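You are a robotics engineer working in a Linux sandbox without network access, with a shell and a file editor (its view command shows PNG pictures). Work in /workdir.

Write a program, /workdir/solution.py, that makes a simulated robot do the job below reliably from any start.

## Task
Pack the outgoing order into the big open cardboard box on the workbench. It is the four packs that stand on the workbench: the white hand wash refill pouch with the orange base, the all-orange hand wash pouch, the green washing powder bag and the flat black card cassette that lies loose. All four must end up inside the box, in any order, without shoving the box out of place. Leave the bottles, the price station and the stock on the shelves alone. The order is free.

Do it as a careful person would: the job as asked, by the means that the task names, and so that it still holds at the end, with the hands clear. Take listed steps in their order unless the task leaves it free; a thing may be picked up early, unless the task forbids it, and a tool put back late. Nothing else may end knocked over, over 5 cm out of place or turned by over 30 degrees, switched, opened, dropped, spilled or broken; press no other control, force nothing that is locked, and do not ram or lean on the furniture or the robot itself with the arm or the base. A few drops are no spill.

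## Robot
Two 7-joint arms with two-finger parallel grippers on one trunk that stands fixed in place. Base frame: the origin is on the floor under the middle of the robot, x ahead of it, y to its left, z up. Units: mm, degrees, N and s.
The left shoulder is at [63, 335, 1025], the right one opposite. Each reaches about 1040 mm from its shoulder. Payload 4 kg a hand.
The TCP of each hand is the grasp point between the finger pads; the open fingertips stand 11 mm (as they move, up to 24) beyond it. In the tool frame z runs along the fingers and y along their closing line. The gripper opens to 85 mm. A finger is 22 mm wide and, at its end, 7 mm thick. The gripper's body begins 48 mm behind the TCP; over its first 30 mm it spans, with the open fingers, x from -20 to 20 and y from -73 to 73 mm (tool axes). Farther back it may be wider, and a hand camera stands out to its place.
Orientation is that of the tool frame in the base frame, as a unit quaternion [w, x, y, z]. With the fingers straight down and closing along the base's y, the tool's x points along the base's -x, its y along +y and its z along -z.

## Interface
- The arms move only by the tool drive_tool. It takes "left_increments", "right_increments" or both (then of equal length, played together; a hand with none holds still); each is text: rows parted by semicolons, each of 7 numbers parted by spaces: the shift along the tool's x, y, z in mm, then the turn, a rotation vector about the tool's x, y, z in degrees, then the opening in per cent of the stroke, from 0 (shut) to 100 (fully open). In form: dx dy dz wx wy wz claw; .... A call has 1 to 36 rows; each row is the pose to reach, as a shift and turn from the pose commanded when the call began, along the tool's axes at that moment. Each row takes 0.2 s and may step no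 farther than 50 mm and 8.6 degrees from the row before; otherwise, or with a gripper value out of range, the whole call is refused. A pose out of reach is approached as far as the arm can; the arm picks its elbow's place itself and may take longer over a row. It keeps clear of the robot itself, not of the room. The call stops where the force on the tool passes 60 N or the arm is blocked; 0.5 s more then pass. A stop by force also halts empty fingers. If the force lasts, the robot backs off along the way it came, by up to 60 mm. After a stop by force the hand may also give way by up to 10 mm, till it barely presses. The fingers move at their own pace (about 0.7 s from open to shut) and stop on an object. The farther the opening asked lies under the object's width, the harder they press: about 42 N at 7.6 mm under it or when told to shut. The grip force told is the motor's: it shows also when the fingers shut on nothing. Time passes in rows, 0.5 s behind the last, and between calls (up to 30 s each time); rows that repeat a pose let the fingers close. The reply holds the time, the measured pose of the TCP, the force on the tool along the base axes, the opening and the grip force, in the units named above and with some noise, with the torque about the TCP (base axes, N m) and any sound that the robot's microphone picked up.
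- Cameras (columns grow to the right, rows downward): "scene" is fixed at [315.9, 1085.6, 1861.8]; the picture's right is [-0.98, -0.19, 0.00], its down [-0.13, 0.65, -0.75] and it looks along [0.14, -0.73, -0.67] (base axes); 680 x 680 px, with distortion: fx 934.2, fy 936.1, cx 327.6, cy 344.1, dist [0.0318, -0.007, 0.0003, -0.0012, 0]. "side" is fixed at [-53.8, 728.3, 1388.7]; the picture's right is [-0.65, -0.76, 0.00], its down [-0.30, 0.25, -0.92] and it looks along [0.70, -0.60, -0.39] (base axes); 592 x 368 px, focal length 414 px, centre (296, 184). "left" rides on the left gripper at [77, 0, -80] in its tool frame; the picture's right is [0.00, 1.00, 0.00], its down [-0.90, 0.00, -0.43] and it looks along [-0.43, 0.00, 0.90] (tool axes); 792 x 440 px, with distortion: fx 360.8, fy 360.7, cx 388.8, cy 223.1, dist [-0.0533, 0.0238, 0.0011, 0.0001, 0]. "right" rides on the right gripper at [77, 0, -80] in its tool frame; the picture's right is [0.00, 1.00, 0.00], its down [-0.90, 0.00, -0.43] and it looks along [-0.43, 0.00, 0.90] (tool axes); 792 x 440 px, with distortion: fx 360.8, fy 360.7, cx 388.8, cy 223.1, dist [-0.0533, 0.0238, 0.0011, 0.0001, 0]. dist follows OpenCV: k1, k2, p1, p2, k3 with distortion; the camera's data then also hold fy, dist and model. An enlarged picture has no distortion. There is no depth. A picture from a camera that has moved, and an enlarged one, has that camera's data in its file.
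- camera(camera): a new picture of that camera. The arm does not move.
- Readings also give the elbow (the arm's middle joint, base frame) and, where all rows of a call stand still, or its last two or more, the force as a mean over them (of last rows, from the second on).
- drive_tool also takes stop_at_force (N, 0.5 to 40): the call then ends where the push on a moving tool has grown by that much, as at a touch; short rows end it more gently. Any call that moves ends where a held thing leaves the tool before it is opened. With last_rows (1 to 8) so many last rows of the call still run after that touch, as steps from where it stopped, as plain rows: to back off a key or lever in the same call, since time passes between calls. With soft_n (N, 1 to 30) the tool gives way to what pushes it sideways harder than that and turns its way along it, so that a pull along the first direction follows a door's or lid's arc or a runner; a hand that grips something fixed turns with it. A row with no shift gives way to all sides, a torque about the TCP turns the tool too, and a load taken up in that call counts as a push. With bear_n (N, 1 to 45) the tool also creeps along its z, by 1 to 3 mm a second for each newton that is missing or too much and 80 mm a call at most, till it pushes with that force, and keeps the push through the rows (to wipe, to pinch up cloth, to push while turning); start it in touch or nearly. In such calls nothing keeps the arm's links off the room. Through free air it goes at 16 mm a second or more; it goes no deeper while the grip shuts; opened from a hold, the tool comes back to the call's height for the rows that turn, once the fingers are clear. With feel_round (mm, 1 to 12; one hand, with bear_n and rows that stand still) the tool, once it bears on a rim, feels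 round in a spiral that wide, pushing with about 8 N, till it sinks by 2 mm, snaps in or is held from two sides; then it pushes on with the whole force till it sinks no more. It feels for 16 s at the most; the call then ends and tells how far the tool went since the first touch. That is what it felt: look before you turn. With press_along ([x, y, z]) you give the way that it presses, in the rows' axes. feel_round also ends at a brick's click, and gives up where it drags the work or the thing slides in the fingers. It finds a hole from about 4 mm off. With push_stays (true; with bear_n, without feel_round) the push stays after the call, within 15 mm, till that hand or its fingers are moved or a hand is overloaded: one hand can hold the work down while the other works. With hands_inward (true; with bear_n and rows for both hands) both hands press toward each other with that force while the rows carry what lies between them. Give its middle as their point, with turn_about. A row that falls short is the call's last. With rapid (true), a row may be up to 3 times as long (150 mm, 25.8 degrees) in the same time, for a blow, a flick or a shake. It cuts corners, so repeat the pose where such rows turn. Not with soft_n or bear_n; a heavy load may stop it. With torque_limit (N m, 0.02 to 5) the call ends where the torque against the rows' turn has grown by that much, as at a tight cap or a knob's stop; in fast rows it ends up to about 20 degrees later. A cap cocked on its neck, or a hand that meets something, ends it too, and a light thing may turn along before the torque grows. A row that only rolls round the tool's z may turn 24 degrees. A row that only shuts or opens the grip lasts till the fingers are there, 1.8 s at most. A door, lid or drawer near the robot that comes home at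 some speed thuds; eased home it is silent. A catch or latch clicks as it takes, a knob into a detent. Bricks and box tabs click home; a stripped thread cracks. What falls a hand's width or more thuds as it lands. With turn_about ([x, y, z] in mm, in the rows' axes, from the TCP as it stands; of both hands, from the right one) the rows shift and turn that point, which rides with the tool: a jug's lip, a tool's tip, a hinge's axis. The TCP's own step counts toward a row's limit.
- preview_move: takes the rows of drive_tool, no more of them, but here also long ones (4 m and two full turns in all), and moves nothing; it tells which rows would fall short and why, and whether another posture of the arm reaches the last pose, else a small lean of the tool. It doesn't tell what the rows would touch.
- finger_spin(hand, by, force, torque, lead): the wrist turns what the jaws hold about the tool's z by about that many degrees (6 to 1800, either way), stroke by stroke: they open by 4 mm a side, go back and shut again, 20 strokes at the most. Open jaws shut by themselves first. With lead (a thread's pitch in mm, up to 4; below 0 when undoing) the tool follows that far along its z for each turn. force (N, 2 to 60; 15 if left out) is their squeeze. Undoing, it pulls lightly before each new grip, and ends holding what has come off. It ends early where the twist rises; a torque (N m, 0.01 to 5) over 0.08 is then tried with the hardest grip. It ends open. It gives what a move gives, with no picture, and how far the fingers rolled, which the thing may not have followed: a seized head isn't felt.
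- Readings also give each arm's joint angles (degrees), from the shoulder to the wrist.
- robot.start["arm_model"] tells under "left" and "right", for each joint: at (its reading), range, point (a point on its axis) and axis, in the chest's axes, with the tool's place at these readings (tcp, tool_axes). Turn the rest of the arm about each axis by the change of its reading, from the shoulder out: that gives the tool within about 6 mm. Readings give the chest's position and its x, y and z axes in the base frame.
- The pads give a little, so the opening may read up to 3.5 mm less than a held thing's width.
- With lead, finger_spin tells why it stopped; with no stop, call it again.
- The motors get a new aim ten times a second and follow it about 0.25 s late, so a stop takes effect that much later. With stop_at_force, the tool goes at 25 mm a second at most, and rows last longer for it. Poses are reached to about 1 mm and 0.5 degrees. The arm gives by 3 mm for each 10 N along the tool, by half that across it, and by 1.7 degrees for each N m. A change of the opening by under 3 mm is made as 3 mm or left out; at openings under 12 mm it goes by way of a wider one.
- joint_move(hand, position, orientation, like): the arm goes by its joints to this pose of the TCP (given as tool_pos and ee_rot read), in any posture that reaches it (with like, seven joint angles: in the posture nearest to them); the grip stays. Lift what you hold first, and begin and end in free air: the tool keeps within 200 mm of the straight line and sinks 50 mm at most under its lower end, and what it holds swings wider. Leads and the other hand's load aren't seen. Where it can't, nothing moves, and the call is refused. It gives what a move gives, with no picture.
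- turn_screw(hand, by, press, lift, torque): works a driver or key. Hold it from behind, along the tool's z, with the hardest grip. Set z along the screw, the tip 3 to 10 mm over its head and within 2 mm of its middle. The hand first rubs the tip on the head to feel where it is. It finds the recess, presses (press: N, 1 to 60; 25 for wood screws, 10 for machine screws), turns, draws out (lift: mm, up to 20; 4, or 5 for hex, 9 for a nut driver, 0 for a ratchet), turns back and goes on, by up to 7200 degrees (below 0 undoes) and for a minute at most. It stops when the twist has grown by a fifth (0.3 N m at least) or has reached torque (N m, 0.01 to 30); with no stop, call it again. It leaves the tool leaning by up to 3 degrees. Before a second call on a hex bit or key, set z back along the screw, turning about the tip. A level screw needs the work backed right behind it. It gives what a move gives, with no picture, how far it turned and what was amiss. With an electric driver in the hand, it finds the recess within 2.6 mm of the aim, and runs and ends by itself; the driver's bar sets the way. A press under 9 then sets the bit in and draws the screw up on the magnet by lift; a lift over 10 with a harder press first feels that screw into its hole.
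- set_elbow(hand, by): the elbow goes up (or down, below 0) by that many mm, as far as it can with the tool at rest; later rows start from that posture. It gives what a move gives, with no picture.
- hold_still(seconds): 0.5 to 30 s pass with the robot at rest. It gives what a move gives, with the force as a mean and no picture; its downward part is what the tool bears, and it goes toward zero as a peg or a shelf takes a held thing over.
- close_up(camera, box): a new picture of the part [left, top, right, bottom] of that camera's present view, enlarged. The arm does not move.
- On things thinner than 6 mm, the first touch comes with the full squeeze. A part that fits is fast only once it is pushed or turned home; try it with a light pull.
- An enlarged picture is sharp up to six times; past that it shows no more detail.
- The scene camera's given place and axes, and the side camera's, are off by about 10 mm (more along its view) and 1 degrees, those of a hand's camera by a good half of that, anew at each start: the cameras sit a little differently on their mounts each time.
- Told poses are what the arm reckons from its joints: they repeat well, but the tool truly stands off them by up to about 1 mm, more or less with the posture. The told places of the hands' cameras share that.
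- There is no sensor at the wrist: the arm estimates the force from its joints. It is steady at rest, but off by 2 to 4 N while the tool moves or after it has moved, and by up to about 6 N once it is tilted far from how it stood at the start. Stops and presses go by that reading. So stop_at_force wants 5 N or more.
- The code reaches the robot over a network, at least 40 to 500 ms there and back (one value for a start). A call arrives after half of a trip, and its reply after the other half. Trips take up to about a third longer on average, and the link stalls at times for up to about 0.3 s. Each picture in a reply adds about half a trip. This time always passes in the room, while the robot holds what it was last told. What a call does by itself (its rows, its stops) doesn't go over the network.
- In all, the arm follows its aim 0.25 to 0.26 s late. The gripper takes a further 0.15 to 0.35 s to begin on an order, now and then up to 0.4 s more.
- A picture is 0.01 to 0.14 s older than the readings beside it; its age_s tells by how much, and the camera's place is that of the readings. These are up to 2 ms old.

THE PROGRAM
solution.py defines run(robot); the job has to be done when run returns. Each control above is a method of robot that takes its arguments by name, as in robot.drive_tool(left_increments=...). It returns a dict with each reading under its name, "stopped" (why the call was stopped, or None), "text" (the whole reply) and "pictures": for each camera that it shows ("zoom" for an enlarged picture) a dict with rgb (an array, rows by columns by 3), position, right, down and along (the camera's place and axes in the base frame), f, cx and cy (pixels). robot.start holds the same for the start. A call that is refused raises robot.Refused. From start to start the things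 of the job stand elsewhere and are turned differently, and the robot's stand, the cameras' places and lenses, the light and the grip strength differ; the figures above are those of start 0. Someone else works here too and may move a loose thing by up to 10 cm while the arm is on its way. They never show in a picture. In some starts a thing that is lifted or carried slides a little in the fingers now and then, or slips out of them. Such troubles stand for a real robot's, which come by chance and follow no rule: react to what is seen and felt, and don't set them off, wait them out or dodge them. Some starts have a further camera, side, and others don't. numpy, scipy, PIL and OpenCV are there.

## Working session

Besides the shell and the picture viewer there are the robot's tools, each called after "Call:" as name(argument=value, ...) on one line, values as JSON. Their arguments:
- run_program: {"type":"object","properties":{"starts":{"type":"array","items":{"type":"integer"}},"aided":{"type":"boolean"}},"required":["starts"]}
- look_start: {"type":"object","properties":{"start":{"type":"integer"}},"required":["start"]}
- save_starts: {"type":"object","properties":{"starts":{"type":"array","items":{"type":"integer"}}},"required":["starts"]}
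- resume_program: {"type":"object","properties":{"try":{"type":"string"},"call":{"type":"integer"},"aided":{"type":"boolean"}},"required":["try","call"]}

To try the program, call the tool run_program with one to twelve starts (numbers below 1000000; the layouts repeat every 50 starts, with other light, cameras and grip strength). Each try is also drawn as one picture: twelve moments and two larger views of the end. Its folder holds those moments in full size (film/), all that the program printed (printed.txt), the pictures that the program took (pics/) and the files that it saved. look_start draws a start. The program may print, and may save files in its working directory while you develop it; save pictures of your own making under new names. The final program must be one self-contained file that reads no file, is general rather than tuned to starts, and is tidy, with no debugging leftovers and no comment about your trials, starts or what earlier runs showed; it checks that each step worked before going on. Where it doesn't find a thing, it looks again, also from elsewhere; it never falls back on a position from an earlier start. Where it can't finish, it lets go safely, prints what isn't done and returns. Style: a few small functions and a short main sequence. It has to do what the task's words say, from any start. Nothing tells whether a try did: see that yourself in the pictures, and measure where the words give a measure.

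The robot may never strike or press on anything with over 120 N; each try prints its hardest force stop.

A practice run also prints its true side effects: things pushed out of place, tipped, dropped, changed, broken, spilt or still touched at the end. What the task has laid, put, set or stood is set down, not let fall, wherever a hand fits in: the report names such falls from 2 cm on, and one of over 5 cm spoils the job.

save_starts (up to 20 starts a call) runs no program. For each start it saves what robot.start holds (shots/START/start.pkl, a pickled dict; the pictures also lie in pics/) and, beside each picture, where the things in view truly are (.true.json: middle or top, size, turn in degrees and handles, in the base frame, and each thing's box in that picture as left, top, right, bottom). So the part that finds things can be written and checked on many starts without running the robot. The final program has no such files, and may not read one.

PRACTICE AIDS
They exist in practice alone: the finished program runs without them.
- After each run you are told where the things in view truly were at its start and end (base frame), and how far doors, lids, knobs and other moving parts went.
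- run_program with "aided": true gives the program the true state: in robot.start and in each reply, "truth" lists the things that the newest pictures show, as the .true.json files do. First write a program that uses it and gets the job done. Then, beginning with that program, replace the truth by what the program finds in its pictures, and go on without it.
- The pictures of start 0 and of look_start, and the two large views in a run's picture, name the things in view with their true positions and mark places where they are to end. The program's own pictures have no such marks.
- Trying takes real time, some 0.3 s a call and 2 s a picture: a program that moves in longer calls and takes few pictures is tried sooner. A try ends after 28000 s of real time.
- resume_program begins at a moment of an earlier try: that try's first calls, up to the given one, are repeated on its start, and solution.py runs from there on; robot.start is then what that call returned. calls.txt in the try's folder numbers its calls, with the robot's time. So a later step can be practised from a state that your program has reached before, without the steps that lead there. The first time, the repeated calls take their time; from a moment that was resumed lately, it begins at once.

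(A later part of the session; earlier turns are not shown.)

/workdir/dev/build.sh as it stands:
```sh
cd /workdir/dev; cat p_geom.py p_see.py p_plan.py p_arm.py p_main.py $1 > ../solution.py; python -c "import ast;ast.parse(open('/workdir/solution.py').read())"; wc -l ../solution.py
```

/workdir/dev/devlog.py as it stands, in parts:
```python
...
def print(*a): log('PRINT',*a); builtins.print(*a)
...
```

Call:
run_program(starts=[667,559,545,574,580,584,588], aided=true)

```text
start 667: the program ran to its end; ended at 383 s after 141 calls; force stops 0; side effects: none; picture: runs/119_start667/film.png
truly, at the start (base frame, mm): card cassette middle [528.0, 446.0, 775.0], turned -17.0 degrees; open cardboard box middle [630.0, 43.0, 880.0], turned 164.0 degrees; sandal hand wash pouch middle [546.0, -514.0, 872.0], turned -175.0 degrees; washing powder bag middle [872.0, 393.0, 870.0], turned 124.0 degrees; hand wash refill pouch middle [771.0, -278.0, 872.0], turned 142.0 degrees
truly, at the end (base frame, mm): card cassette middle [726.0, 21.0, 781.0], turned 38.0 degrees; open cardboard box middle [630.0, 43.0, 880.0], turned 164.0 degrees; sandal hand wash pouch middle [509.0, 21.0, 878.0]; washing powder bag middle [604.0, 126.0, 875.0]; hand wash refill pouch middle [604.0, -8.0, 877.0]
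truly, parts that move: price station power key slides from 0 (shut) to 2 (open) mm: -0 at the start, -0 to -0 on the way, -0 at the end; price station lid turns from 0 (shut) to 92 (open) degrees: -0 at the start, -0 to -0 on the way, -0 at the end; price station print key slides from 0 (shut) to 2 (open) mm: -0 at the start, -0 to -0 on the way, -0 at the end

start 559: the program ran to its end; ended at 413 s after 141 calls; force stops 0; side effects: none; picture: runs/119_start559/film.png
truly, at the start (base frame, mm): card cassette middle [444.0, 230.0, 775.0], turned 91.0 degrees; open cardboard box middle [841.0, 26.0, 880.0], turned -163.0 degrees; sandal hand wash pouch middle [549.0, -535.0, 872.0], turned 150.0 degrees; washing powder bag middle [733.0, 340.0, 870.0], turned 170.0 degrees; hand wash refill pouch middle [693.0, -318.0, 872.0], turned -70.0 degrees
truly, at the end (base frame, mm): card cassette middle [935.0, 36.0, 781.0], turned 172.0 degrees; open cardboard box middle [841.0, 26.0, 880.0], turned -163.0 degrees; sandal hand wash pouch middle [832.0, 90.0, 877.0]; washing powder bag middle [764.0, -34.0, 875.0]; hand wash refill pouch middle [715.0, 66.0, 877.0]
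truly, parts that move: price station power key slides from 0 (shut) to 2 (open) mm: -0 at the start, -0 to -0 on the way, -0 at the end; price station lid turns from 0 (shut) to 92 (open) degrees: -0 at the start, -0 to -0 on the way, -0 at the end; price station print key slides from 0 (shut) to 2 (open) mm: -0 at the start, -0 to -0 on the way, -0 at the end

start 545: the program ran to its end; ended at 378 s after 149 calls; force stops 0; side effects: none; picture: runs/119_start545/film.png
truly, at the start (base frame, mm): card cassette middle [587.0, 372.0, 775.0], turned -128.0 degrees; open cardboard box middle [701.0, -45.0, 880.0], turned 12.0 degrees; sandal hand wash pouch middle [493.0, -635.0, 872.0], turned 59.0 degrees; washing powder bag middle [826.0, 313.0, 870.0], turned 103.0 degrees; hand wash refill pouch middle [790.0, -402.0, 872.0], turned -99.0 degrees
truly, at the end (base frame, mm): card cassette middle [787.0, -65.0, 781.0], turned 143.0 degrees; open cardboard box middle [701.0, -45.0, 880.0], turned 12.0 degrees; sandal hand wash pouch middle [715.0, 28.0, 878.0]; washing powder bag middle [583.0, -5.0, 875.0]; hand wash refill pouch middle [647.0, -104.0, 877.0]
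truly, parts that move: price station power key slides from 0 (shut) to 2 (open) mm: -0 at the start, -0 to -0 on the way, -0 at the end; price station lid turns from 0 (shut) to 92 (open) degrees: -0 at the start, -0 to -0 on the way, -0 at the end; price station print key slides from 0 (shut) to 2 (open) mm: -0 at the start, -0 to -0 on the way, -0 at the end; right workbench drawer slides from 0 (shut) to 475 (open) mm: 0 at the start, 0 to 0 on the way, 0 at the end

start 574: the program ran to its end; ended at 391 s after 145 calls; force stops 0; side effects: none; picture: runs/119_start574/film.png
truly, at the start (base frame, mm): card cassette middle [499.0, 223.0, 775.0], turned -75.0 degrees; open cardboard box middle [912.0, 29.0, 880.0], turned -156.0 degrees; sandal hand wash pouch middle [510.0, -260.0, 872.0], turned -179.0 degrees; washing powder bag middle [706.0, 439.0, 870.0], turned -42.0 degrees; hand wash refill pouch middle [596.0, -384.0, 872.0], turned 134.0 degrees
truly, at the end (base frame, mm): card cassette middle [951.0, 33.0, 781.0], turned -6.0 degrees; open cardboard box middle [906.0, 23.0, 880.0], turned -156.0 degrees; sandal hand wash pouch middle [891.0, -71.0, 874.0]; washing powder bag middle [775.0, 24.0, 875.0]; hand wash refill pouch middle [835.0, -114.0, 877.0]
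truly, parts that move: price station power key slides from 0 (shut) to 2 (open) mm: -0 at the start, -0 to -0 on the way, -0 at the end; price station lid turns from 0 (shut) to 92 (open) degrees: -0 at the start, -0 to -0 on the way, -0 at the end; price station print key slides from 0 (shut) to 2 (open) mm: -0 at the start, -0 to -0 on the way, -0 at the end

start 580: the program ran to its end; ended at 455 s after 159 calls; force stops 0; side effects: none; picture: runs/119_start580/film.png
truly, at the start (base frame, mm): card cassette middle [471.0, 119.0, 775.0], turned -102.0 degrees; open cardboard box middle [858.0, -36.0, 880.0], turned 10.0 degrees; sandal hand wash pouch middle [538.0, -545.0, 872.0], turned 133.0 degrees; washing powder bag middle [704.0, 283.0, 870.0], turned -77.0 degrees; hand wash refill pouch middle [780.0, -465.0, 872.0], turned 8.0 degrees
truly, at the end (base frame, mm): card cassette middle [911.0, -4.0, 781.0], turned -8.0 degrees; open cardboard box middle [858.0, -36.0, 880.0], turned 10.0 degrees; sandal hand wash pouch middle [877.0, -93.0, 878.0]; washing powder bag middle [724.0, 25.0, 875.0]; hand wash refill pouch middle [737.0, -113.0, 877.0]
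truly, parts that move: price station power key slides from 0 (shut) to 2 (open) mm: -0 at the start, -0 to -0 on the way, -0 at the end; price station lid turns from 0 (shut) to 92 (open) degrees: -0 at the start, -0 to -0 on the way, -0 at the end; price station print key slides from 0 (shut) to 2 (open) mm: -0 at the start, -0 to -0 on the way, -0 at the end

start 584: the program ran to its end; ended at 367 s after 141 calls; force stops 0; side effects: none; picture: runs/119_start584/film.png
truly, at the start (base frame, mm): card cassette middle [603.0, 467.0, 775.0], turned -51.0 degrees; open cardboard box middle [765.0, -18.0, 880.0], turned -23.0 degrees; sandal hand wash pouch middle [513.0, -486.0, 872.0], turned 34.0 degrees; washing powder bag middle [881.0, 380.0, 870.0], turned 61.0 degrees; hand wash refill pouch middle [840.0, -381.0, 872.0], turned -115.0 degrees
truly, at the end (base frame, mm): card cassette middle [807.0, -74.0, 781.0], turned -20.0 degrees; open cardboard box middle [765.0, -18.0, 880.0], turned -23.0 degrees; sandal hand wash pouch middle [831.0, 48.0, 877.0]; washing powder bag middle [652.0, -26.0, 875.0]; hand wash refill pouch middle [714.0, 93.0, 877.0]
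truly, parts that move: left workbench drawer slides from 0 (shut) to 475 (open) mm: 0 at the start, 0 to 0 on the way, 0 at the end; middle workbench drawer slides from 0 (shut) to 475 (open) mm: 0 at the start, 0 to 0 on the way, 0 at the end; price station power key slides from 0 (shut) to 2 (open) mm: -0 at the start, -0 to -0 on the way, -0 at the end; price station lid turns from 0 (shut) to 92 (open) degrees: -0 at the start, -0 to -0 on the way, -0 at the end; price station print key slides from 0 (shut) to 2 (open) mm: -0 at the start, -0 to -0 on the way, -0 at the end; right workbench drawer slides from 0 (shut) to 475 (open) mm: 0 at the start, 0 to 0 on the way, 0 at the end

start 588: the program ran to its end; ended at 419 s after 141 calls; force stops 0; side effects: none; picture: runs/119_start588/film.png
truly, at the start (base frame, mm): card cassette middle [520.0, 496.0, 775.0], turned -5.0 degrees; open cardboard box middle [917.0, 77.0, 880.0], turned 75.0 degrees; sandal hand wash pouch middle [524.0, -342.0, 872.0], turned 30.0 degrees; washing powder bag middle [720.0, 556.0, 870.0], turned 97.0 degrees; hand wash refill pouch middle [726.0, -272.0, 872.0], turned -125.0 degrees
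truly, at the end (base frame, mm): card cassette middle [952.0, 11.0, 781.0], turned -13.0 degrees; open cardboard box middle [910.0, 67.0, 880.0], turned 78.0 degrees; sandal hand wash pouch middle [818.0, 38.0, 877.0]; washing powder bag middle [891.0, 186.0, 875.0]; hand wash refill pouch middle [850.0, -33.0, 877.0]
truly, parts that move: price station power key slides from 0 (shut) to 2 (open) mm: -0 at the start, -0 to -0 on the way, -0 at the end; price station lid turns from 0 (shut) to 92 (open) degrees: -0 at the start, -0 to -0 on the way, -0 at the end; price station print key slides from 0 (shut) to 2 (open) mm: -0 at the start, -0 to -0 on the way, -0 at the end
```

```bash
cd /workdir/dev; python sm.py 119; mkdir -p bak10; cp p_*.py bak10/; sh build.sh; cd ..; echo "dev leftovers:"; grep -nE "open\(|pickle|truth|TRUTH|builtins" solution.py; diff dev/final_116.py solution.py; awk 'length>120' solution.py | wc -l; md5sum solution.py; ls runs | sed 's/.*start//' | sort -n | uniq | awk '$1>600' | tr '\n' ' '
```

```text
119_start545 T S:orange0.45[2.0, 2.0, -3.0] C1.8 c1.8 c1.4 ✓ W0.9 w0.9 ✓ P16.6/14s O1.3 o0.9 ✓ P13.1/8s G1.2 g1.2 SNAG13 ✓ sw33 w:0.4/23,0.4/15,0.4/24,0.4/24
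119_start559 T P9.0/30s C1.8 c1.8 c1.3 ✓ P6.4/18s W0.8 w1.0 ✓ P6.4/13s O1.4 o0.7!v22[-7.0, 0.0, -3.0] ✓ P6.0/4s G1.2 g1.1 ✓ sw32 w:0.3/4,0.3/4,0.4/1,0.4/1
119_start574 T P19.9/41s C1.8 c1.8 c1.4 ✓ P19.8/20s W0.9 w0.8 ✓ P14.3/14s O1.1 o0.6 ✓ P7.9/7s G1.3 g1.1 ✓ sw24 o:0.7/23 w:0.3/45,0.3/24,0.4/92,0.3/21,0.2/23
119_start580 T P13.1/29s C1.8 c1.8 c0.2!v12[76.0, 2.0, 3.0] TAKE cassette✗ P9.2/28s C1.8 TAKE cassette✗ P5.3/14s C1.8 c1.9 c1.4 ✓ P4.7/9s W0.8 w0.7 ✓ P4.4/4s O1.3 o0.8 ✓ P4.6/2s G1.3 g0.9!v33[-7.0, -3.0, 1.0] ✓ sw34 
119_start584 T P4.9/14s C1.8 c1.7 c1.2 ✓ W0.9 w0.9 ✓ O1.2 o0.9 ✓ G1.1 g1.3 ✓ sw13 
119_start588 T P30.1/37s C1.8 c1.4 c0.8 ✓ P29.9/25s W0.9 w0.8 ✓ P25.4/14s O1.3 o0.7 ✓ P25.4/7s G1.3 g0.9 ✓ sw24 
119_start667 T C1.8 c1.7 c1.2 ✓ W0.9 w0.7 ✓ O1.2 o0.8 ✓ G1.1 g1.2 ✓ sw23 o:0.4/6,0.4/6
935 ../solution.py
dev leftovers:
23c23
< COLOURS = ("white", "green", "orange", "vivid", "black", "card")
---
> COLOURS = ("white", "pale", "green", "orange", "vivid", "black", "card")
293a294
>         warmer, _, lighter = np.moveaxis(self.tones - cv2.GaussianBlur(self.tones, (0, 0), 30), -1, 0)
295c296,298
<         colours = {"white": cool * ramp(green, .02, -.01) * ramp(light, -1.2, -.7),
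---
>         white = cool * ramp(green, .02, -.01) * ramp(light, -1.2, -.7)
>         colours = {"white": white,
>                    "pale": np.maximum(white, .6 * ramp(warmer, 0, -.1) * ramp(lighter, -.3, -.05)),
380c383
<     orange = "vivid" if thing.packed else "orange"
---
>     orange, white = ("vivid", "pale") if thing.packed else ("orange", "white")  # the box tints all in it brown
383c386
<              "white": {"white": seam, f"white {orange}": brand + middle, orange: base}}[thing.name]
---
>              "white": {white: seam, f"{white} {orange}": brand + middle, orange: base}}[thing.name]
0
29989187bfa97739e2aa947d115b7f27  solution.py
660 661 662 663 664 665 666 667 668 669 670 671 672 673 
```

Call:
run_program(starts=[674,675,676,677,678,679,680])

```text
start 674: the program ran to its end; ended at 386 s after 142 calls; force stops 0; side effects: card cassette was let fall 3 cm into its place; picture: runs/120_start674/film.png
truly, at the start (base frame, mm): card cassette middle [499.0, 223.0, 775.0], turned -75.0 degrees; open cardboard box middle [912.0, 29.0, 880.0], turned -157.0 degrees; sandal hand wash pouch middle [510.0, -260.0, 872.0], turned -179.0 degrees; washing powder bag middle [706.0, 439.0, 870.0], turned -42.0 degrees; hand wash refill pouch middle [596.0, -384.0, 872.0], turned 134.0 degrees
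truly, at the end (base frame, mm): card cassette middle [937.0, 28.0, 781.0], turned -12.0 degrees; open cardboard box middle [909.0, 31.0, 880.0], turned -157.0 degrees; sandal hand wash pouch middle [825.0, 94.0, 877.0]; washing powder bag middle [794.0, 13.0, 875.0]; hand wash refill pouch middle [846.0, -98.0, 877.0]
truly, parts that move: price station power key slides from 0 (shut) to 2 (open) mm: -0 at the start, -0 to -0 on the way, -0 at the end; price station lid turns from 0 (shut) to 92 (open) degrees: -0 at the start, -0 to -0 on the way, -0 at the end; price station print key slides from 0 (shut) to 2 (open) mm: -0 at the start, -0 to -0 on the way, -0 at the end

start 675: the program ran to its end; ended at 339 s after 141 calls; force stops 0; side effects: none; picture: runs/120_start675/film.png
truly, at the start (base frame, mm): card cassette middle [482.0, 478.0, 775.0], turned -88.0 degrees; open cardboard box middle [497.0, 115.0, 880.0], turned -92.0 degrees; sandal hand wash pouch middle [427.0, -517.0, 872.0], turned 2.0 degrees; washing powder bag middle [643.0, 473.0, 870.0], turned -17.0 degrees; hand wash refill pouch middle [571.0, -322.0, 872.0], turned -148.0 degrees
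truly, at the end (base frame, mm): card cassette middle [558.0, 219.0, 781.0], turned -151.0 degrees; open cardboard box middle [497.0, 115.0, 880.0], turned -92.0 degrees; sandal hand wash pouch middle [435.0, 3.0, 877.0]; washing powder bag middle [414.0, 151.0, 875.0]; hand wash refill pouch middle [560.0, 56.0, 877.0]
truly, parts that move: price station power key slides from 0 (shut) to 2 (open) mm: -0 at the start, -0 to -0 on the way, -0 at the end; price station lid turns from 0 (shut) to 92 (open) degrees: -0 at the start, -0 to -0 on the way, -0 at the end; price station print key slides from 0 (shut) to 2 (open) mm: -0 at the start, -0 to -0 on the way, -0 at the end

start 676: the program ran to its end; ended at 422 s after 162 calls; force stops 0; side effects: stock pouch was dropped, not set down; hand wash refill pouch was let fall 8 cm into its place; picture: runs/120_start676/film.png
truly, at the start (base frame, mm): card cassette middle [585.0, 461.0, 775.0], turned -132.0 degrees; open cardboard box middle [667.0, 114.0, 880.0], turned -71.0 degrees; sandal hand wash pouch middle [569.0, -265.0, 872.0], turned 121.0 degrees; washing powder bag middle [790.0, 498.0, 870.0], turned 27.0 degrees; hand wash refill pouch middle [809.0, -279.0, 872.0], turned -70.0 degrees
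truly, at the end (base frame, mm): card cassette middle [705.0, 186.0, 781.0], turned -122.0 degrees; open cardboard box middle [667.0, 114.0, 880.0], turned -72.0 degrees; sandal hand wash pouch middle [618.0, 235.0, 882.0]; washing powder bag middle [557.0, 122.0, 916.0]; hand wash refill pouch middle [611.0, 99.0, 792.0]
truly, parts that move: price station power key slides from 0 (shut) to 2 (open) mm: -0 at the start, -0 to -0 on the way, -0 at the end; price station lid turns from 0 (shut) to 92 (open) degrees: -0 at the start, -0 to -0 on the way, -0 at the end; price station print key slides from 0 (shut) to 2 (open) mm: -0 at the start, -0 to -0 on the way, -0 at the end
The white pack was set down in the box, but could not be made out there.

start 677: the program ran to its end; ended at 351 s after 148 calls; force stops 0; side effects: none; picture: runs/120_start677/film.png
truly, at the start (base frame, mm): card cassette middle [492.0, 262.0, 775.0], turned 141.0 degrees; open cardboard box middle [578.0, -22.0, 880.0], turned 165.0 degrees; sandal hand wash pouch middle [528.0, -563.0, 872.0], turned 164.0 degrees; washing powder bag middle [773.0, 486.0, 870.0], turned 145.0 degrees; hand wash refill pouch middle [777.0, -367.0, 872.0], turned -4.0 degrees
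truly, at the end (base frame, mm): card cassette middle [664.0, -13.0, 781.0], turned 136.0 degrees; open cardboard box middle [578.0, -22.0, 880.0], turned 165.0 degrees; sandal hand wash pouch middle [472.0, -64.0, 877.0]; washing powder bag middle [510.0, 69.0, 875.0]; hand wash refill pouch middle [621.0, -92.0, 877.0]
truly, parts that move: price station power key slides from 0 (shut) to 2 (open) mm: -0 at the start, -0 to -0 on the way, -0 at the end; price station lid turns from 0 (shut) to 92 (open) degrees: -0 at the start, -0 to -0 on the way, -0 at the end; price station print key slides from 0 (shut) to 2 (open) mm: -0 at the start, -0 to -0 on the way, -0 at the end

start 678: the program ran to its end; ended at 407 s after 150 calls; force stops 0; side effects: none; picture: runs/120_start678/film.png
truly, at the start (base frame, mm): card cassette middle [540.0, 456.0, 775.0], turned 30.0 degrees; open cardboard box middle [774.0, 76.0, 880.0], turned -156.0 degrees; sandal hand wash pouch middle [489.0, -394.0, 872.0], turned 87.0 degrees; washing powder bag middle [691.0, 414.0, 870.0], turned -97.0 degrees; hand wash refill pouch middle [775.0, -309.0, 872.0], turned -87.0 degrees
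truly, at the end (base frame, mm): card cassette middle [848.0, 65.0, 781.0], turned -23.0 degrees; open cardboard box middle [774.0, 76.0, 880.0], turned -156.0 degrees; sandal hand wash pouch middle [737.0, 116.0, 878.0]; washing powder bag middle [719.0, -21.0, 875.0]; hand wash refill pouch middle [646.0, 113.0, 877.0]
truly, parts that move: price station power key slides from 0 (shut) to 2 (open) mm: -0 at the start, -0 to -0 on the way, -0 at the end; price station lid turns from 0 (shut) to 92 (open) degrees: -0 at the start, -0 to -0 on the way, -0 at the end; left workbench drawer slides from 0 (shut) to 475 (open) mm: 0 at the start, 0 to 0 on the way, 0 at the end; middle workbench drawer slides from 0 (shut) to 475 (open) mm: 0 at the start, 0 to 0 on the way, 0 at the end; price station print key slides from 0 (shut) to 2 (open) mm: -0 at the start, -0 to -0 on the way, -0 at the end; right workbench drawer slides from 0 (shut) to 475 (open) mm: 0 at the start, 0 to 0 on the way, 0 at the end

start 679: the program ran to its end; ended at 375 s after 141 calls; force stops 0; side effects: none; picture: runs/120_start679/film.png
truly, at the start (base frame, mm): card cassette middle [463.0, 431.0, 775.0], turned -78.0 degrees; open cardboard box middle [636.0, 63.0, 880.0], turned 11.0 degrees; sandal hand wash pouch middle [505.0, -495.0, 872.0], turned 90.0 degrees; washing powder bag middle [776.0, 399.0, 870.0], turned 28.0 degrees; hand wash refill pouch middle [652.0, -281.0, 872.0], turned -140.0 degrees
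truly, at the end (base frame, mm): card cassette middle [719.0, 38.0, 781.0], turned 152.0 degrees; open cardboard box middle [635.0, 62.0, 880.0], turned 11.0 degrees; sandal hand wash pouch middle [644.0, 139.0, 878.0]; washing powder bag middle [528.0, -19.0, 875.0]; hand wash refill pouch middle [537.0, 124.0, 877.0]
truly, parts that move: price station power key slides from 0 (shut) to 2 (open) mm: -0 at the start, -0 to -0 on the way, -0 at the end; price station lid turns from 0 (shut) to 92 (open) degrees: -0 at the start, -0 to -0 on the way, -0 at the end; price station print key slides from 0 (shut) to 2 (open) mm: -0 at the start, -0 to -0 on the way, -0 at the end

start 680: the program ran to its end; ended at 368 s after 148 calls; force stops 0; side effects: none; picture: runs/120_start680/film.png
truly, at the start (base frame, mm): card cassette middle [471.0, 119.0, 775.0], turned -102.0 degrees; open cardboard box middle [858.0, -36.0, 880.0], turned 10.0 degrees; sandal hand wash pouch middle [538.0, -545.0, 872.0], turned 133.0 degrees; washing powder bag middle [704.0, 283.0, 870.0], turned -77.0 degrees; hand wash refill pouch middle [780.0, -465.0, 872.0], turned 8.0 degrees
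truly, at the end (base frame, mm): card cassette middle [907.0, -4.0, 781.0], turned -8.0 degrees; open cardboard box middle [856.0, -36.0, 880.0], turned 10.0 degrees; sandal hand wash pouch middle [882.0, -96.0, 878.0]; washing powder bag middle [747.0, 8.0, 875.0]; hand wash refill pouch middle [753.0, -122.0, 877.0]
truly, parts that move: price station power key slides from 0 (shut) to 2 (open) mm: -0 at the start, -0 to -0 on the way, -0 at the end; price station lid turns from 0 (shut) to 92 (open) degrees: -0 at the start, -0 to -0 on the way, -0 at the end; price station print key slides from 0 (shut) to 2 (open) mm: -0 at the start, -0 to -0 on the way, -0 at the end
```

Call:
run_program(starts=[681,682,683,684,685,686,687])

```text
start 681: the program ran to its end; ended at 582 s after 201 calls; force stops 0; side effects: none; picture: runs/121_start681/film.png
truly, at the start (base frame, mm): card cassette middle [488.0, 156.0, 775.0], turned 89.0 degrees; open cardboard box middle [829.0, -27.0, 880.0], turned 79.0 degrees; sandal hand wash pouch middle [435.0, -627.0, 872.0], turned -96.0 degrees; washing powder bag middle [544.0, 418.0, 870.0], turned 108.0 degrees; hand wash refill pouch middle [642.0, -458.0, 872.0], turned -121.0 degrees
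truly, at the end (base frame, mm): card cassette middle [837.0, -52.0, 781.0], turned 129.0 degrees; open cardboard box middle [829.0, -27.0, 880.0], turned 80.0 degrees; sandal hand wash pouch middle [883.0, -156.0, 877.0]; washing powder bag middle [819.0, 93.0, 874.0]; hand wash refill pouch middle [731.0, -124.0, 877.0]
truly, parts that move: left workbench drawer slides from 0 (shut) to 475 (open) mm: 0 at the start, 0 to 0 on the way, 0 at the end; middle workbench drawer slides from 0 (shut) to 475 (open) mm: 0 at the start, 0 to 0 on the way, 0 at the end; price station power key slides from 0 (shut) to 2 (open) mm: -0 at the start, -0 to -0 on the way, -0 at the end; price station lid turns from 0 (shut) to 92 (open) degrees: -0 at the start, -0 to -0 on the way, -0 at the end; price station print key slides from 0 (shut) to 2 (open) mm: -0 at the start, -0 to -0 on the way, -0 at the end; right workbench drawer slides from 0 (shut) to 475 (open) mm: 0 at the start, 0 to 0 on the way, 0 at the end

start 682: the program ran to its end; ended at 382 s after 160 calls; force stops 0; side effects: none; picture: runs/121_start682/film.png
truly, at the start (base frame, mm): card cassette middle [571.0, 438.0, 775.0], turned 13.0 degrees; open cardboard box middle [650.0, 45.0, 880.0], turned -58.0 degrees; sandal hand wash pouch middle [513.0, -552.0, 872.0], turned 77.0 degrees; washing powder bag middle [778.0, 392.0, 870.0], turned -160.0 degrees; hand wash refill pouch middle [733.0, -318.0, 872.0], turned -37.0 degrees
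truly, at the end (base frame, mm): card cassette middle [706.0, 70.0, 781.0], turned -35.0 degrees; open cardboard box middle [650.0, 45.0, 880.0], turned -58.0 degrees; sandal hand wash pouch middle [628.0, -2.0, 877.0]; washing powder bag middle [549.0, 88.0, 875.0]; hand wash refill pouch middle [721.0, -66.0, 877.0]
truly, parts that move: price station power key slides from 0 (shut) to 2 (open) mm: -0 at the start, -0 to -0 on the way, -0 at the end; price station lid turns from 0 (shut) to 92 (open) degrees: -0 at the start, -0 to -0 on the way, -0 at the end; price station print key slides from 0 (shut) to 2 (open) mm: -0 at the start, -0 to -0 on the way, -0 at the end

start 683: the program ran to its end; ended at 411 s after 149 calls; force stops 0; side effects: none; picture: runs/121_start683/film.png
truly, at the start (base frame, mm): card cassette middle [501.0, 505.0, 775.0], turned -17.0 degrees; open cardboard box middle [834.0, 76.0, 880.0], turned -89.0 degrees; sandal hand wash pouch middle [491.0, -271.0, 872.0], turned 107.0 degrees; washing powder bag middle [698.0, 381.0, 870.0], turned -133.0 degrees; hand wash refill pouch middle [698.0, -339.0, 872.0], turned 100.0 degrees
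truly, at the end (base frame, mm): card cassette middle [896.0, 73.0, 781.0], turned -45.0 degrees; open cardboard box middle [834.0, 76.0, 880.0], turned -89.0 degrees; sandal hand wash pouch middle [779.0, 49.0, 877.0]; washing powder bag middle [791.0, 159.0, 875.0]; hand wash refill pouch middle [845.0, -34.0, 877.0]
truly, parts that move: price station power key slides from 0 (shut) to 2 (open) mm: -0 at the start, -0 to -0 on the way, -0 at the end; price station lid turns from 0 (shut) to 92 (open) degrees: -0 at the start, -0 to -0 on the way, -0 at the end; price station print key slides from 0 (shut) to 2 (open) mm: -0 at the start, -0 to -0 on the way, -0 at the end

start 684: the program ran to its end; ended at 391 s after 142 calls; force stops 0; side effects: none; picture: runs/121_start684/film.png
truly, at the start (base frame, mm): card cassette middle [603.0, 467.0, 775.0], turned -51.0 degrees; open cardboard box middle [765.0, -17.0, 880.0], turned -23.0 degrees; sandal hand wash pouch middle [513.0, -485.0, 872.0], turned 34.0 degrees; washing powder bag middle [881.0, 380.0, 870.0], turned 61.0 degrees; hand wash refill pouch middle [840.0, -381.0, 872.0], turned -115.0 degrees
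truly, at the end (base frame, mm): card cassette middle [825.0, -98.0, 781.0], turned -46.0 degrees; open cardboard box middle [765.0, -18.0, 880.0], turned -23.0 degrees; sandal hand wash pouch middle [796.0, 27.0, 877.0]; washing powder bag middle [653.0, 1.0, 875.0]; hand wash refill pouch middle [700.0, 81.0, 877.0]
truly, parts that move: left workbench drawer slides from 0 (shut) to 475 (open) mm: 0 at the start, 0 to 0 on the way, 0 at the end; middle workbench drawer slides from 0 (shut) to 475 (open) mm: 0 at the start, 0 to 0 on the way, 0 at the end; price station power key slides from 0 (shut) to 2 (open) mm: -0 at the start, -0 to -0 on the way, -0 at the end; price station lid turns from 0 (shut) to 92 (open) degrees: -0 at the start, -0 to -0 on the way, -0 at the end; price station print key slides from 0 (shut) to 2 (open) mm: -0 at the start, -0 to -0 on the way, -0 at the end; right workbench drawer slides from 0 (shut) to 475 (open) mm: 0 at the start, 0 to 0 on the way, 0 at the end

start 685: the program ran to its end; ended at 380 s after 141 calls; force stops 0; side effects: none; picture: runs/121_start685/film.png
truly, at the start (base frame, mm): card cassette middle [757.0, 335.0, 775.0], turned 99.0 degrees; open cardboard box middle [857.0, 99.0, 880.0], turned 0.0 degrees; sandal hand wash pouch middle [544.0, -563.0, 872.0], turned 45.0 degrees; washing powder bag middle [868.0, 515.0, 870.0], turned 165.0 degrees; hand wash refill pouch middle [826.0, -335.0, 872.0], turned 174.0 degrees
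truly, at the end (base frame, mm): card cassette middle [929.0, 135.0, 781.0], turned 180.0 degrees; open cardboard box middle [857.0, 99.0, 880.0], turned 0.0 degrees; sandal hand wash pouch middle [847.0, 34.0, 877.0]; washing powder bag middle [774.0, 182.0, 875.0]; hand wash refill pouch middle [749.0, 56.0, 877.0]
truly, parts that move: price station power key slides from 0 (shut) to 2 (open) mm: -0 at the start, -0 to -0 on the way, -0 at the end; middle workbench drawer slides from 0 (shut) to 475 (open) mm: 0 at the start, 0 to 0 on the way, 0 at the end; price station lid turns from 0 (shut) to 92 (open) degrees: -0 at the start, -0 to -0 on the way, -0 at the end; price station print key slides from 0 (shut) to 2 (open) mm: -0 at the start, -0 to -0 on the way, -0 at the end

start 686: the program ran to its end; ended at 534 s after 176 calls; force stops 0; side effects: none; picture: runs/121_start686/film.png
truly, at the start (base frame, mm): card cassette middle [516.0, 297.0, 775.0], turned -25.0 degrees; open cardboard box middle [841.0, 5.0, 880.0], turned -158.0 degrees; sandal hand wash pouch middle [539.0, -483.0, 872.0], turned 59.0 degrees; washing powder bag middle [754.0, 442.0, 870.0], turned 27.0 degrees; hand wash refill pouch middle [692.0, -473.0, 872.0], turned 122.0 degrees
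truly, at the end (base frame, mm): card cassette middle [892.0, -34.0, 781.0], turned -18.0 degrees; open cardboard box middle [841.0, 5.0, 880.0], turned -158.0 degrees; sandal hand wash pouch middle [770.0, -108.0, 878.0]; washing powder bag middle [715.0, 16.0, 875.0]; hand wash refill pouch middle [815.0, 69.0, 877.0]
truly, parts that move: left workbench drawer slides from 0 (shut) to 475 (open) mm: 0 at the start, 0 to 0 on the way, 0 at the end; middle workbench drawer slides from 0 (shut) to 475 (open) mm: 0 at the start, 0 to 0 on the way, 0 at the end; price station power key slides from 0 (shut) to 2 (open) mm: -0 at the start, -0 to -0 on the way, -0 at the end; price station lid turns from 0 (shut) to 92 (open) degrees: -0 at the start, -0 to -0 on the way, -0 at the end; price station print key slides from 0 (shut) to 2 (open) mm: -0 at the start, -0 to -0 on the way, -0 at the end

start 687: the program ran to its end; ended at 491 s after 185 calls; force stops 0; side effects: none; picture: runs/121_start687/film.png
truly, at the start (base frame, mm): card cassette middle [563.0, 454.0, 775.0], turned -113.0 degrees; open cardboard box middle [705.0, 81.0, 880.0], turned -99.0 degrees; sandal hand wash pouch middle [551.0, -479.0, 872.0], turned 76.0 degrees; washing powder bag middle [779.0, 443.0, 870.0], turned 93.0 degrees; hand wash refill pouch middle [743.0, -376.0, 872.0], turned -149.0 degrees
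truly, at the end (base frame, mm): card cassette middle [759.0, 49.0, 781.0], turned 108.0 degrees; open cardboard box middle [705.0, 81.0, 880.0], turned -100.0 degrees; sandal hand wash pouch middle [660.0, 229.0, 877.0]; washing powder bag middle [657.0, -5.0, 875.0]; hand wash refill pouch middle [714.0, 166.0, 877.0]
truly, parts that move: price station power key slides from 0 (shut) to 2 (open) mm: -0 at the start, -0 to -0 on the way, -0 at the end; price station lid turns from 0 (shut) to 92 (open) degrees: -0 at the start, -0 to -0 on the way, -0 at the end; price station print key slides from 0 (shut) to 2 (open) mm: -0 at the start, -0 to -0 on the way, -0 at the end
```

```bash
cd /workdir/runs; cp ../solution.py ../dev/final_120.py; cat > ../dev/seq.py <<'E'
import glob,re,sys
for d in sorted(g for r in sys.argv[1:] for g in glob.glob(f'/workdir/runs/{r}*')):
    L=[l.split() for l in open(d+'/calls.txt')]
    s=''.join(l[3][0] for l in L).replace('jc','V').replace('dh','H')
    s=re.sub(r'j?VVVVjVVVV',' TOUR ',s)
    print(d.split('/')[-1],re.sub(r'(d{3,}|H{2,})',lambda m:f'{m[0][0]}{len(m[0])}',s))
E
python ../dev/seq.py 120 121; cd 120_start676; awk '{printf "%s:%s%s ", $1, $2, substr($4,1,1)}' calls.txt | fold -w 200; echo; ls pics/*.png | sed 's/pics\///' | tr '\n' ' '; ls film
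```

```text
120_start674  TOUR jVVjddcdcd11VVjVVjdcd8H5d3VVVVjdcd8H5d3VVjVVjdcd8H5d3VVj
120_start675  TOUR jVVjddcdcd12VVjVVjdcd7H5d3VVVVjdcd8H5d3VVjVVjdcd7H5d3VVj
120_start676  TOUR jVVjddcdcd12VVjVVjdcd8Hd5H5d3VVVVVVjdcd8H5d3VVVVjVVjdcd8H5d3VVVVj
120_start677  TOUR jVVjddcdcd12VVjVVjdcd7Hd5H5d3VVVVjdcd7H5d3VVjVVjdcd8H5d3VVj
120_start678  TOUR jVVjddcdcd12VVjVVjdcd7H5d3VVjVVjdcd8H5d3VVVVjVVjdcd7H5d3VVVVj
120_start679  TOUR jVVjddcdcd12VVjVVjdcd7H5d3VVVVjdcd7H5d3VVjVVjdcd8H5d3VVj
120_start680  TOUR jVVjddcdcd12VVjVVjdcd7Hd5H5d3VVVVjdcd7H5d3VVjVVjdcd8H5d3VVj
121_start681  TOUR jVVjddcdcd12VVjVVjdcd7H5d3VVVVjdcd7H5d3VVjVVjdcd6 TOUR jVVjdcd5 TOUR jVVjdcd7H5d3VVj
121_start682  TOUR jVVjddcdcd3VVddVVjddcdcd12VVjVVjdcd8H5d3VVVVjdcd7H5d3VVjVVjdcd7H5d3VVj
121_start683  TOUR jVVjddcdcd12VVjVVjdcd7H5d3VVVVjdcd8H5d3VVjVVjdcd8Hd5H5d3VVj
121_start684  TOUR jVVjddcdcd12VVjVVjdcd7H5d3VVVVjdcd8H5d3VVjVVjdcd8H5d3VVj
121_start685  TOUR jVVjddcdcd12VVjVVjdcd8H5d3VVVVjdcd7H5d3VVjVVjdcd7H5d3VVj
121_start686  TOUR jVVjddcdcd6 TOUR jVVjddcdcd12VVjVVjdcd8H5d3VVVVjdcd8H5d3VVjVVjdcd7H5d3VVj
121_start687  TOUR jVVjddcdcd7VVVV TOUR jVVjddcdcd12VVjVVjdcd7H5d3VVVVjdcd8H5d3VVjVVjdcd8H5d3VVj
1:4.4j 2:4.7c 3:10.4j 4:10.7c 5:12.7j 6:13.0c 7:15.2j 8:15.5c 9:16.6j 10:20.1j 11:20.4c 12:26.0j 13:26.3c 14:28.9j 15:29.2c 16:32.1j 17:32.3c 18:63.4j 19:65.4j 20:65.7c 21:67.5j 22:67.8c 23:71.5j 24:8
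0.6d 25:82.0d 26:82.2c 27:85.8d 28:86.1c 29:88.7d 30:90.6d 31:93.8d 32:97.3d 33:107.4d 34:110.0d 35:111.5d 36:113.3d 37:116.1d 38:117.1d 39:118.5d 40:119.5d 41:125.1j 42:125.3c 43:127.4j 44:127.7c 45:
132.6j 46:136.1j 47:136.4c 48:140.6j 49:140.9c 50:148.0j 51:156.7d 52:157.0c 53:161.8d 54:163.6d 55:167.0d 56:173.3d 57:177.0d 58:179.8d 59:181.5d 60:184.2d 61:185.8d 62:187.2h 63:188.8d 64:190.7d 65:
192.2d 66:193.6d 67:195.0d 68:196.8d 69:198.2h 70:199.9d 71:201.3h 72:202.8d 73:204.2h 74:205.8d 75:207.1h 76:208.9d 77:210.3h 78:212.7d 79:213.7d 80:215.2d 81:217.3j 82:217.6c 83:219.5j 84:219.8c 85:
223.4j 86:223.7c 87:225.5j 88:225.7c 89:237.1j 90:237.4c 91:242.5j 92:242.8c 93:252.3j 94:260.8d 95:261.1c 96:266.0d 97:268.0d 98:271.2d 99:275.9d 100:286.3d 101:288.2d 102:290.0d 103:293.0d 104:294.6
d 105:295.9h 106:298.6d 107:300.0h 108:301.7d 109:303.1h 110:304.6d 111:306.0h 112:307.6d 113:308.9h 114:311.9d 115:312.8d 116:314.4d 117:317.6j 118:317.9c 119:320.6j 120:320.8c 121:324.7j 122:324.9c 
123:326.7j 124:327.0c 125:333.0j 126:335.9j 127:336.2c 128:339.4j 129:339.6c 130:342.3j 131:351.3d 132:351.5c 133:356.4d 134:359.8d 135:363.4d 136:368.8d 137:378.2d 138:380.0d 139:381.5d 140:383.7d 14
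1:385.5d 142:386.9h 143:389.3d 144:390.7h 145:392.6d 146:393.9h 147:395.5d 148:396.8h 149:398.4d 150:399.7h 151:401.7d 152:402.6d 153:404.2d 154:407.2j 155:407.4c 156:409.5j 157:409.7c 158:414.1j 159:
414.4c 160:416.9j 161:417.2c 162:421.5j 
000_left.png 000_right.png 000_scene.png 000_side.png 002_left.png 005_left.png 007_left.png 009_left.png 013_right.png 016_right.png 018_right.png 021_right.png 025_left.png 027_left.png 033_left.png 036_left.png 054_left.png 057_left.png 061_right.png 063_right.png 068_right.png 103_right.png 105_right.png 108_right.png 110_right.png 113_right.png 115_right.png 119_right.png 145_right.png 148_right.png 150_right.png 152_right.png 156_left.png 158_left.png 161_left.png 187_left.png 189_left.png 191_left.png 193_left.png 00_0s.png
01_26s.png
02_72s.png
03_94s.png
04_119s.png
05_148s.png
06_187s.png
07_223s.png
08_266s.png
09_318s.png
10_378s.png
11_422s.png
```

View /workdir/runs/120_start676/film.png

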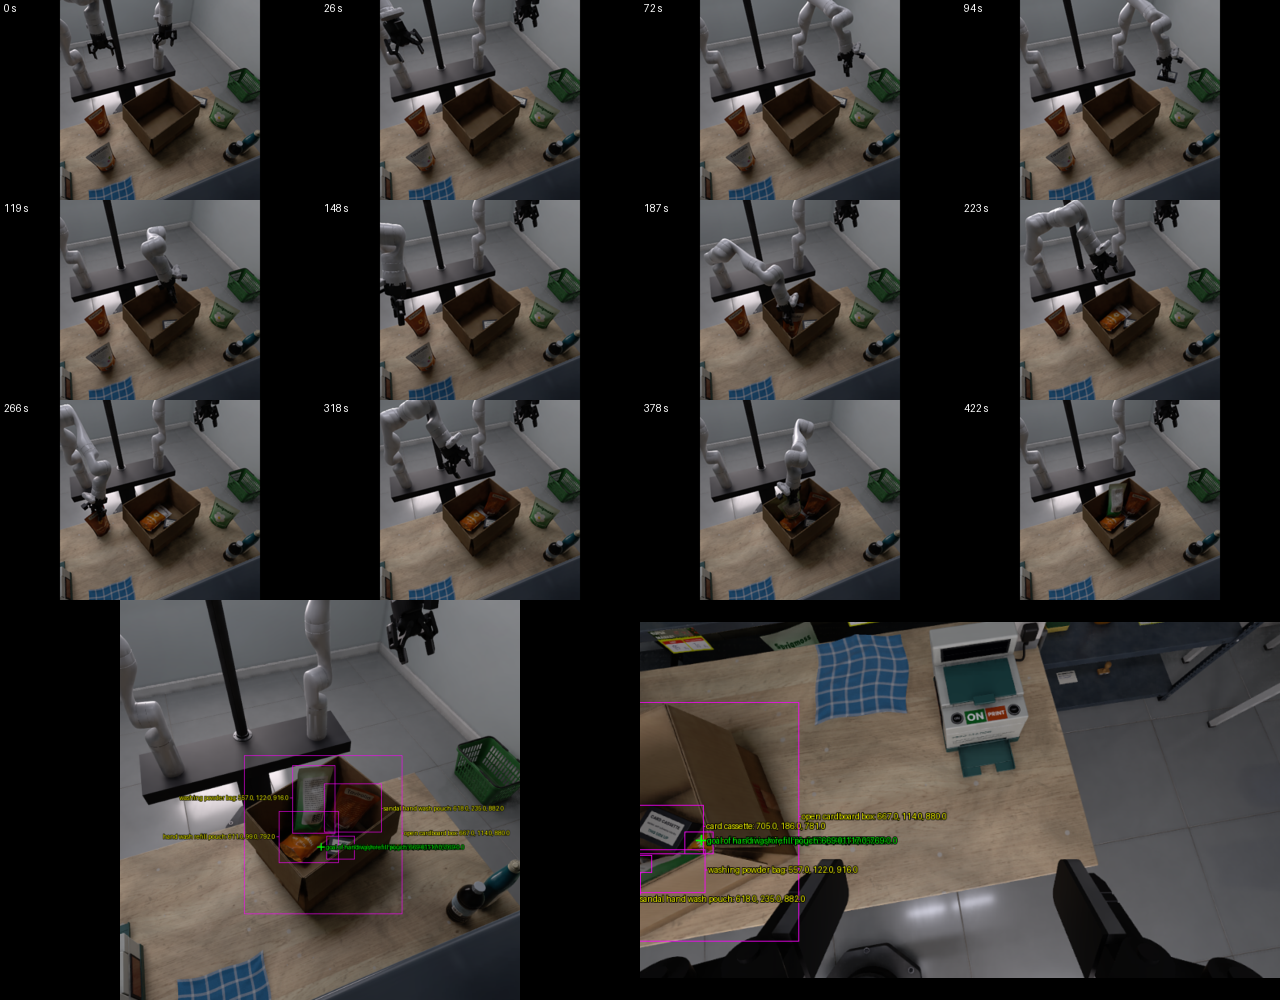

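```bash
cd /workdir; md5sum solution.py dev/final_120.py; wc -l solution.py; ls; ls runs 2>/dev/null | tail -5
```

```text
29989187bfa97739e2aa947d115b7f27  solution.py
29989187bfa97739e2aa947d115b7f27  dev/final_120.py
935 solution.py
dev
pics
runs
shots
solution.py
start0
121_start683
121_start684
121_start685
121_start686
121_start687
```

```bash
cd /workdir; cat dev/p_arm.py 2>/dev/null || cat dev/p_arm
```

```text
# ---------------------------------------------------------------- moving

def aloft(pose):
    return pose + max(CLEAR - pose[2], 0) * UP


class Arm:
    """One arm. Its moves tell whether they arrived."""

    def __init__(self, robot, hand):
        self.robot, self.hand, self.reply, self.gap = robot, hand, robot.start, 85
        self.camera = Camera()
        self.mirror = np.array([1, SIDE[hand], 1, SIDE[hand], 1, SIDE[hand]])

    def read(self, name):
        return np.array(self.reply[f"{self.hand}_{name}"], float)

    @property
    def pose(self):
        at, turn = self.read("tool_pos"), Rotation.from_quat(np.roll(self.read("ee_rot"), -1)) * FLIP
        azimuth, lean, tilt = turn.as_euler("ZXY", degrees=True)
        rolled = bearing(self.hand, at) - SIDE[self.hand] * self.read("joint angles")[6]
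        return np.array([*at, rolled + wrap(azimuth - rolled), -tilt, lean])

    def drive(self, poses, **options):
        for first in range(0, len(poses), 36):
            part, here = poses[first:first + 36], self.pose
            back = attitude(here).inv()
            rows = np.c_[back.apply(part[:, :3] - here[:3]), (back * attitude(part)).as_rotvec(degrees=True)]
            text = "; ".join(" ".join(f"{v:.2f}" for v in (*row, self.gap / .85)) for row in rows)
            try:
                self.reply = self.robot.drive_tool(**{f"{self.hand}_increments": text}, **options)
            except self.robot.Refused:
                return False
            if self.reply["stopped"] or length(self.pose[:3] - part[-1, :3]) > 12:
                return False
        return True

    def move(self, *corners, step=36.0, **options):
        """Goes straight from corner to corner, with a gentle start and stop."""
        way = np.vstack([self.pose, *corners])
        legs = np.diff(way, axis=0)
        marks = np.r_[0, np.cumsum(np.maximum(length(legs[:, :3]) / step, abs(legs[:, 3:]).sum(1) / 7.5))]
        at = np.linspace(0, marks[-1], int(marks[-1]) + 2)
        at = np.convolve(np.r_[0, 0, at, at[-1], at[-1]], np.ones(3) / 3, "valid")[1:]
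        return self.drive(np.stack([np.interp(at, marks, part) for part in way.T], 1), **options)

    def rise(self):
        if self.pose[2] < CLEAR - 10:
            self.move(aloft(self.pose))

    def travel(self, pose):
        """Goes to a pose in free air by the joints, which also brings the elbow back up."""
        self.rise()
        try:
            self.reply = self.robot.joint_move(hand=self.hand, position=pose[:3].tolist(),
                                               orientation=np.roll(attitude(pose).as_quat(), 1).tolist(),
                                               like=posture(self.hand, pose)[0].tolist())
        except self.robot.Refused:
            self.move(pose)

    def settle(self, pose, force):
        """Goes down to a pose unless something is in the way; a stop that leaves the load as it was is passed."""
        load = self.load()
        for _ in range(6):
            height = self.pose[2]
            if self.move(pose, step=8, stop_at_force=force):
                return True
            if load - self.load() > force - 2 or height - self.pose[2] < 4 or self.read("width") < .6:
                break
        return False

    def drags(self, pose, limit):
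        """Moves to a pose and tells whether the hand then bears more than the limit."""
        self.move(pose, step=8)
        if self.reply["stopped"]:
            return True
        self.reply = self.robot.hold_still(seconds=.6)
        return self.load() > limit

    def grip(self, gap):
        self.gap = gap
        self.drive(self.pose[None])

    def holds(self, pack):
        low, high = (.6, 25) if pack.soft else (pack.size[1] - 6, pack.size[1] + 4)
        return low < self.read("width") < high

    def load(self):
        return -self.read("force")[2]

    def look(self):
        return View(self.robot.camera(camera=self.hand)["pictures"][self.hand], self.camera)
```

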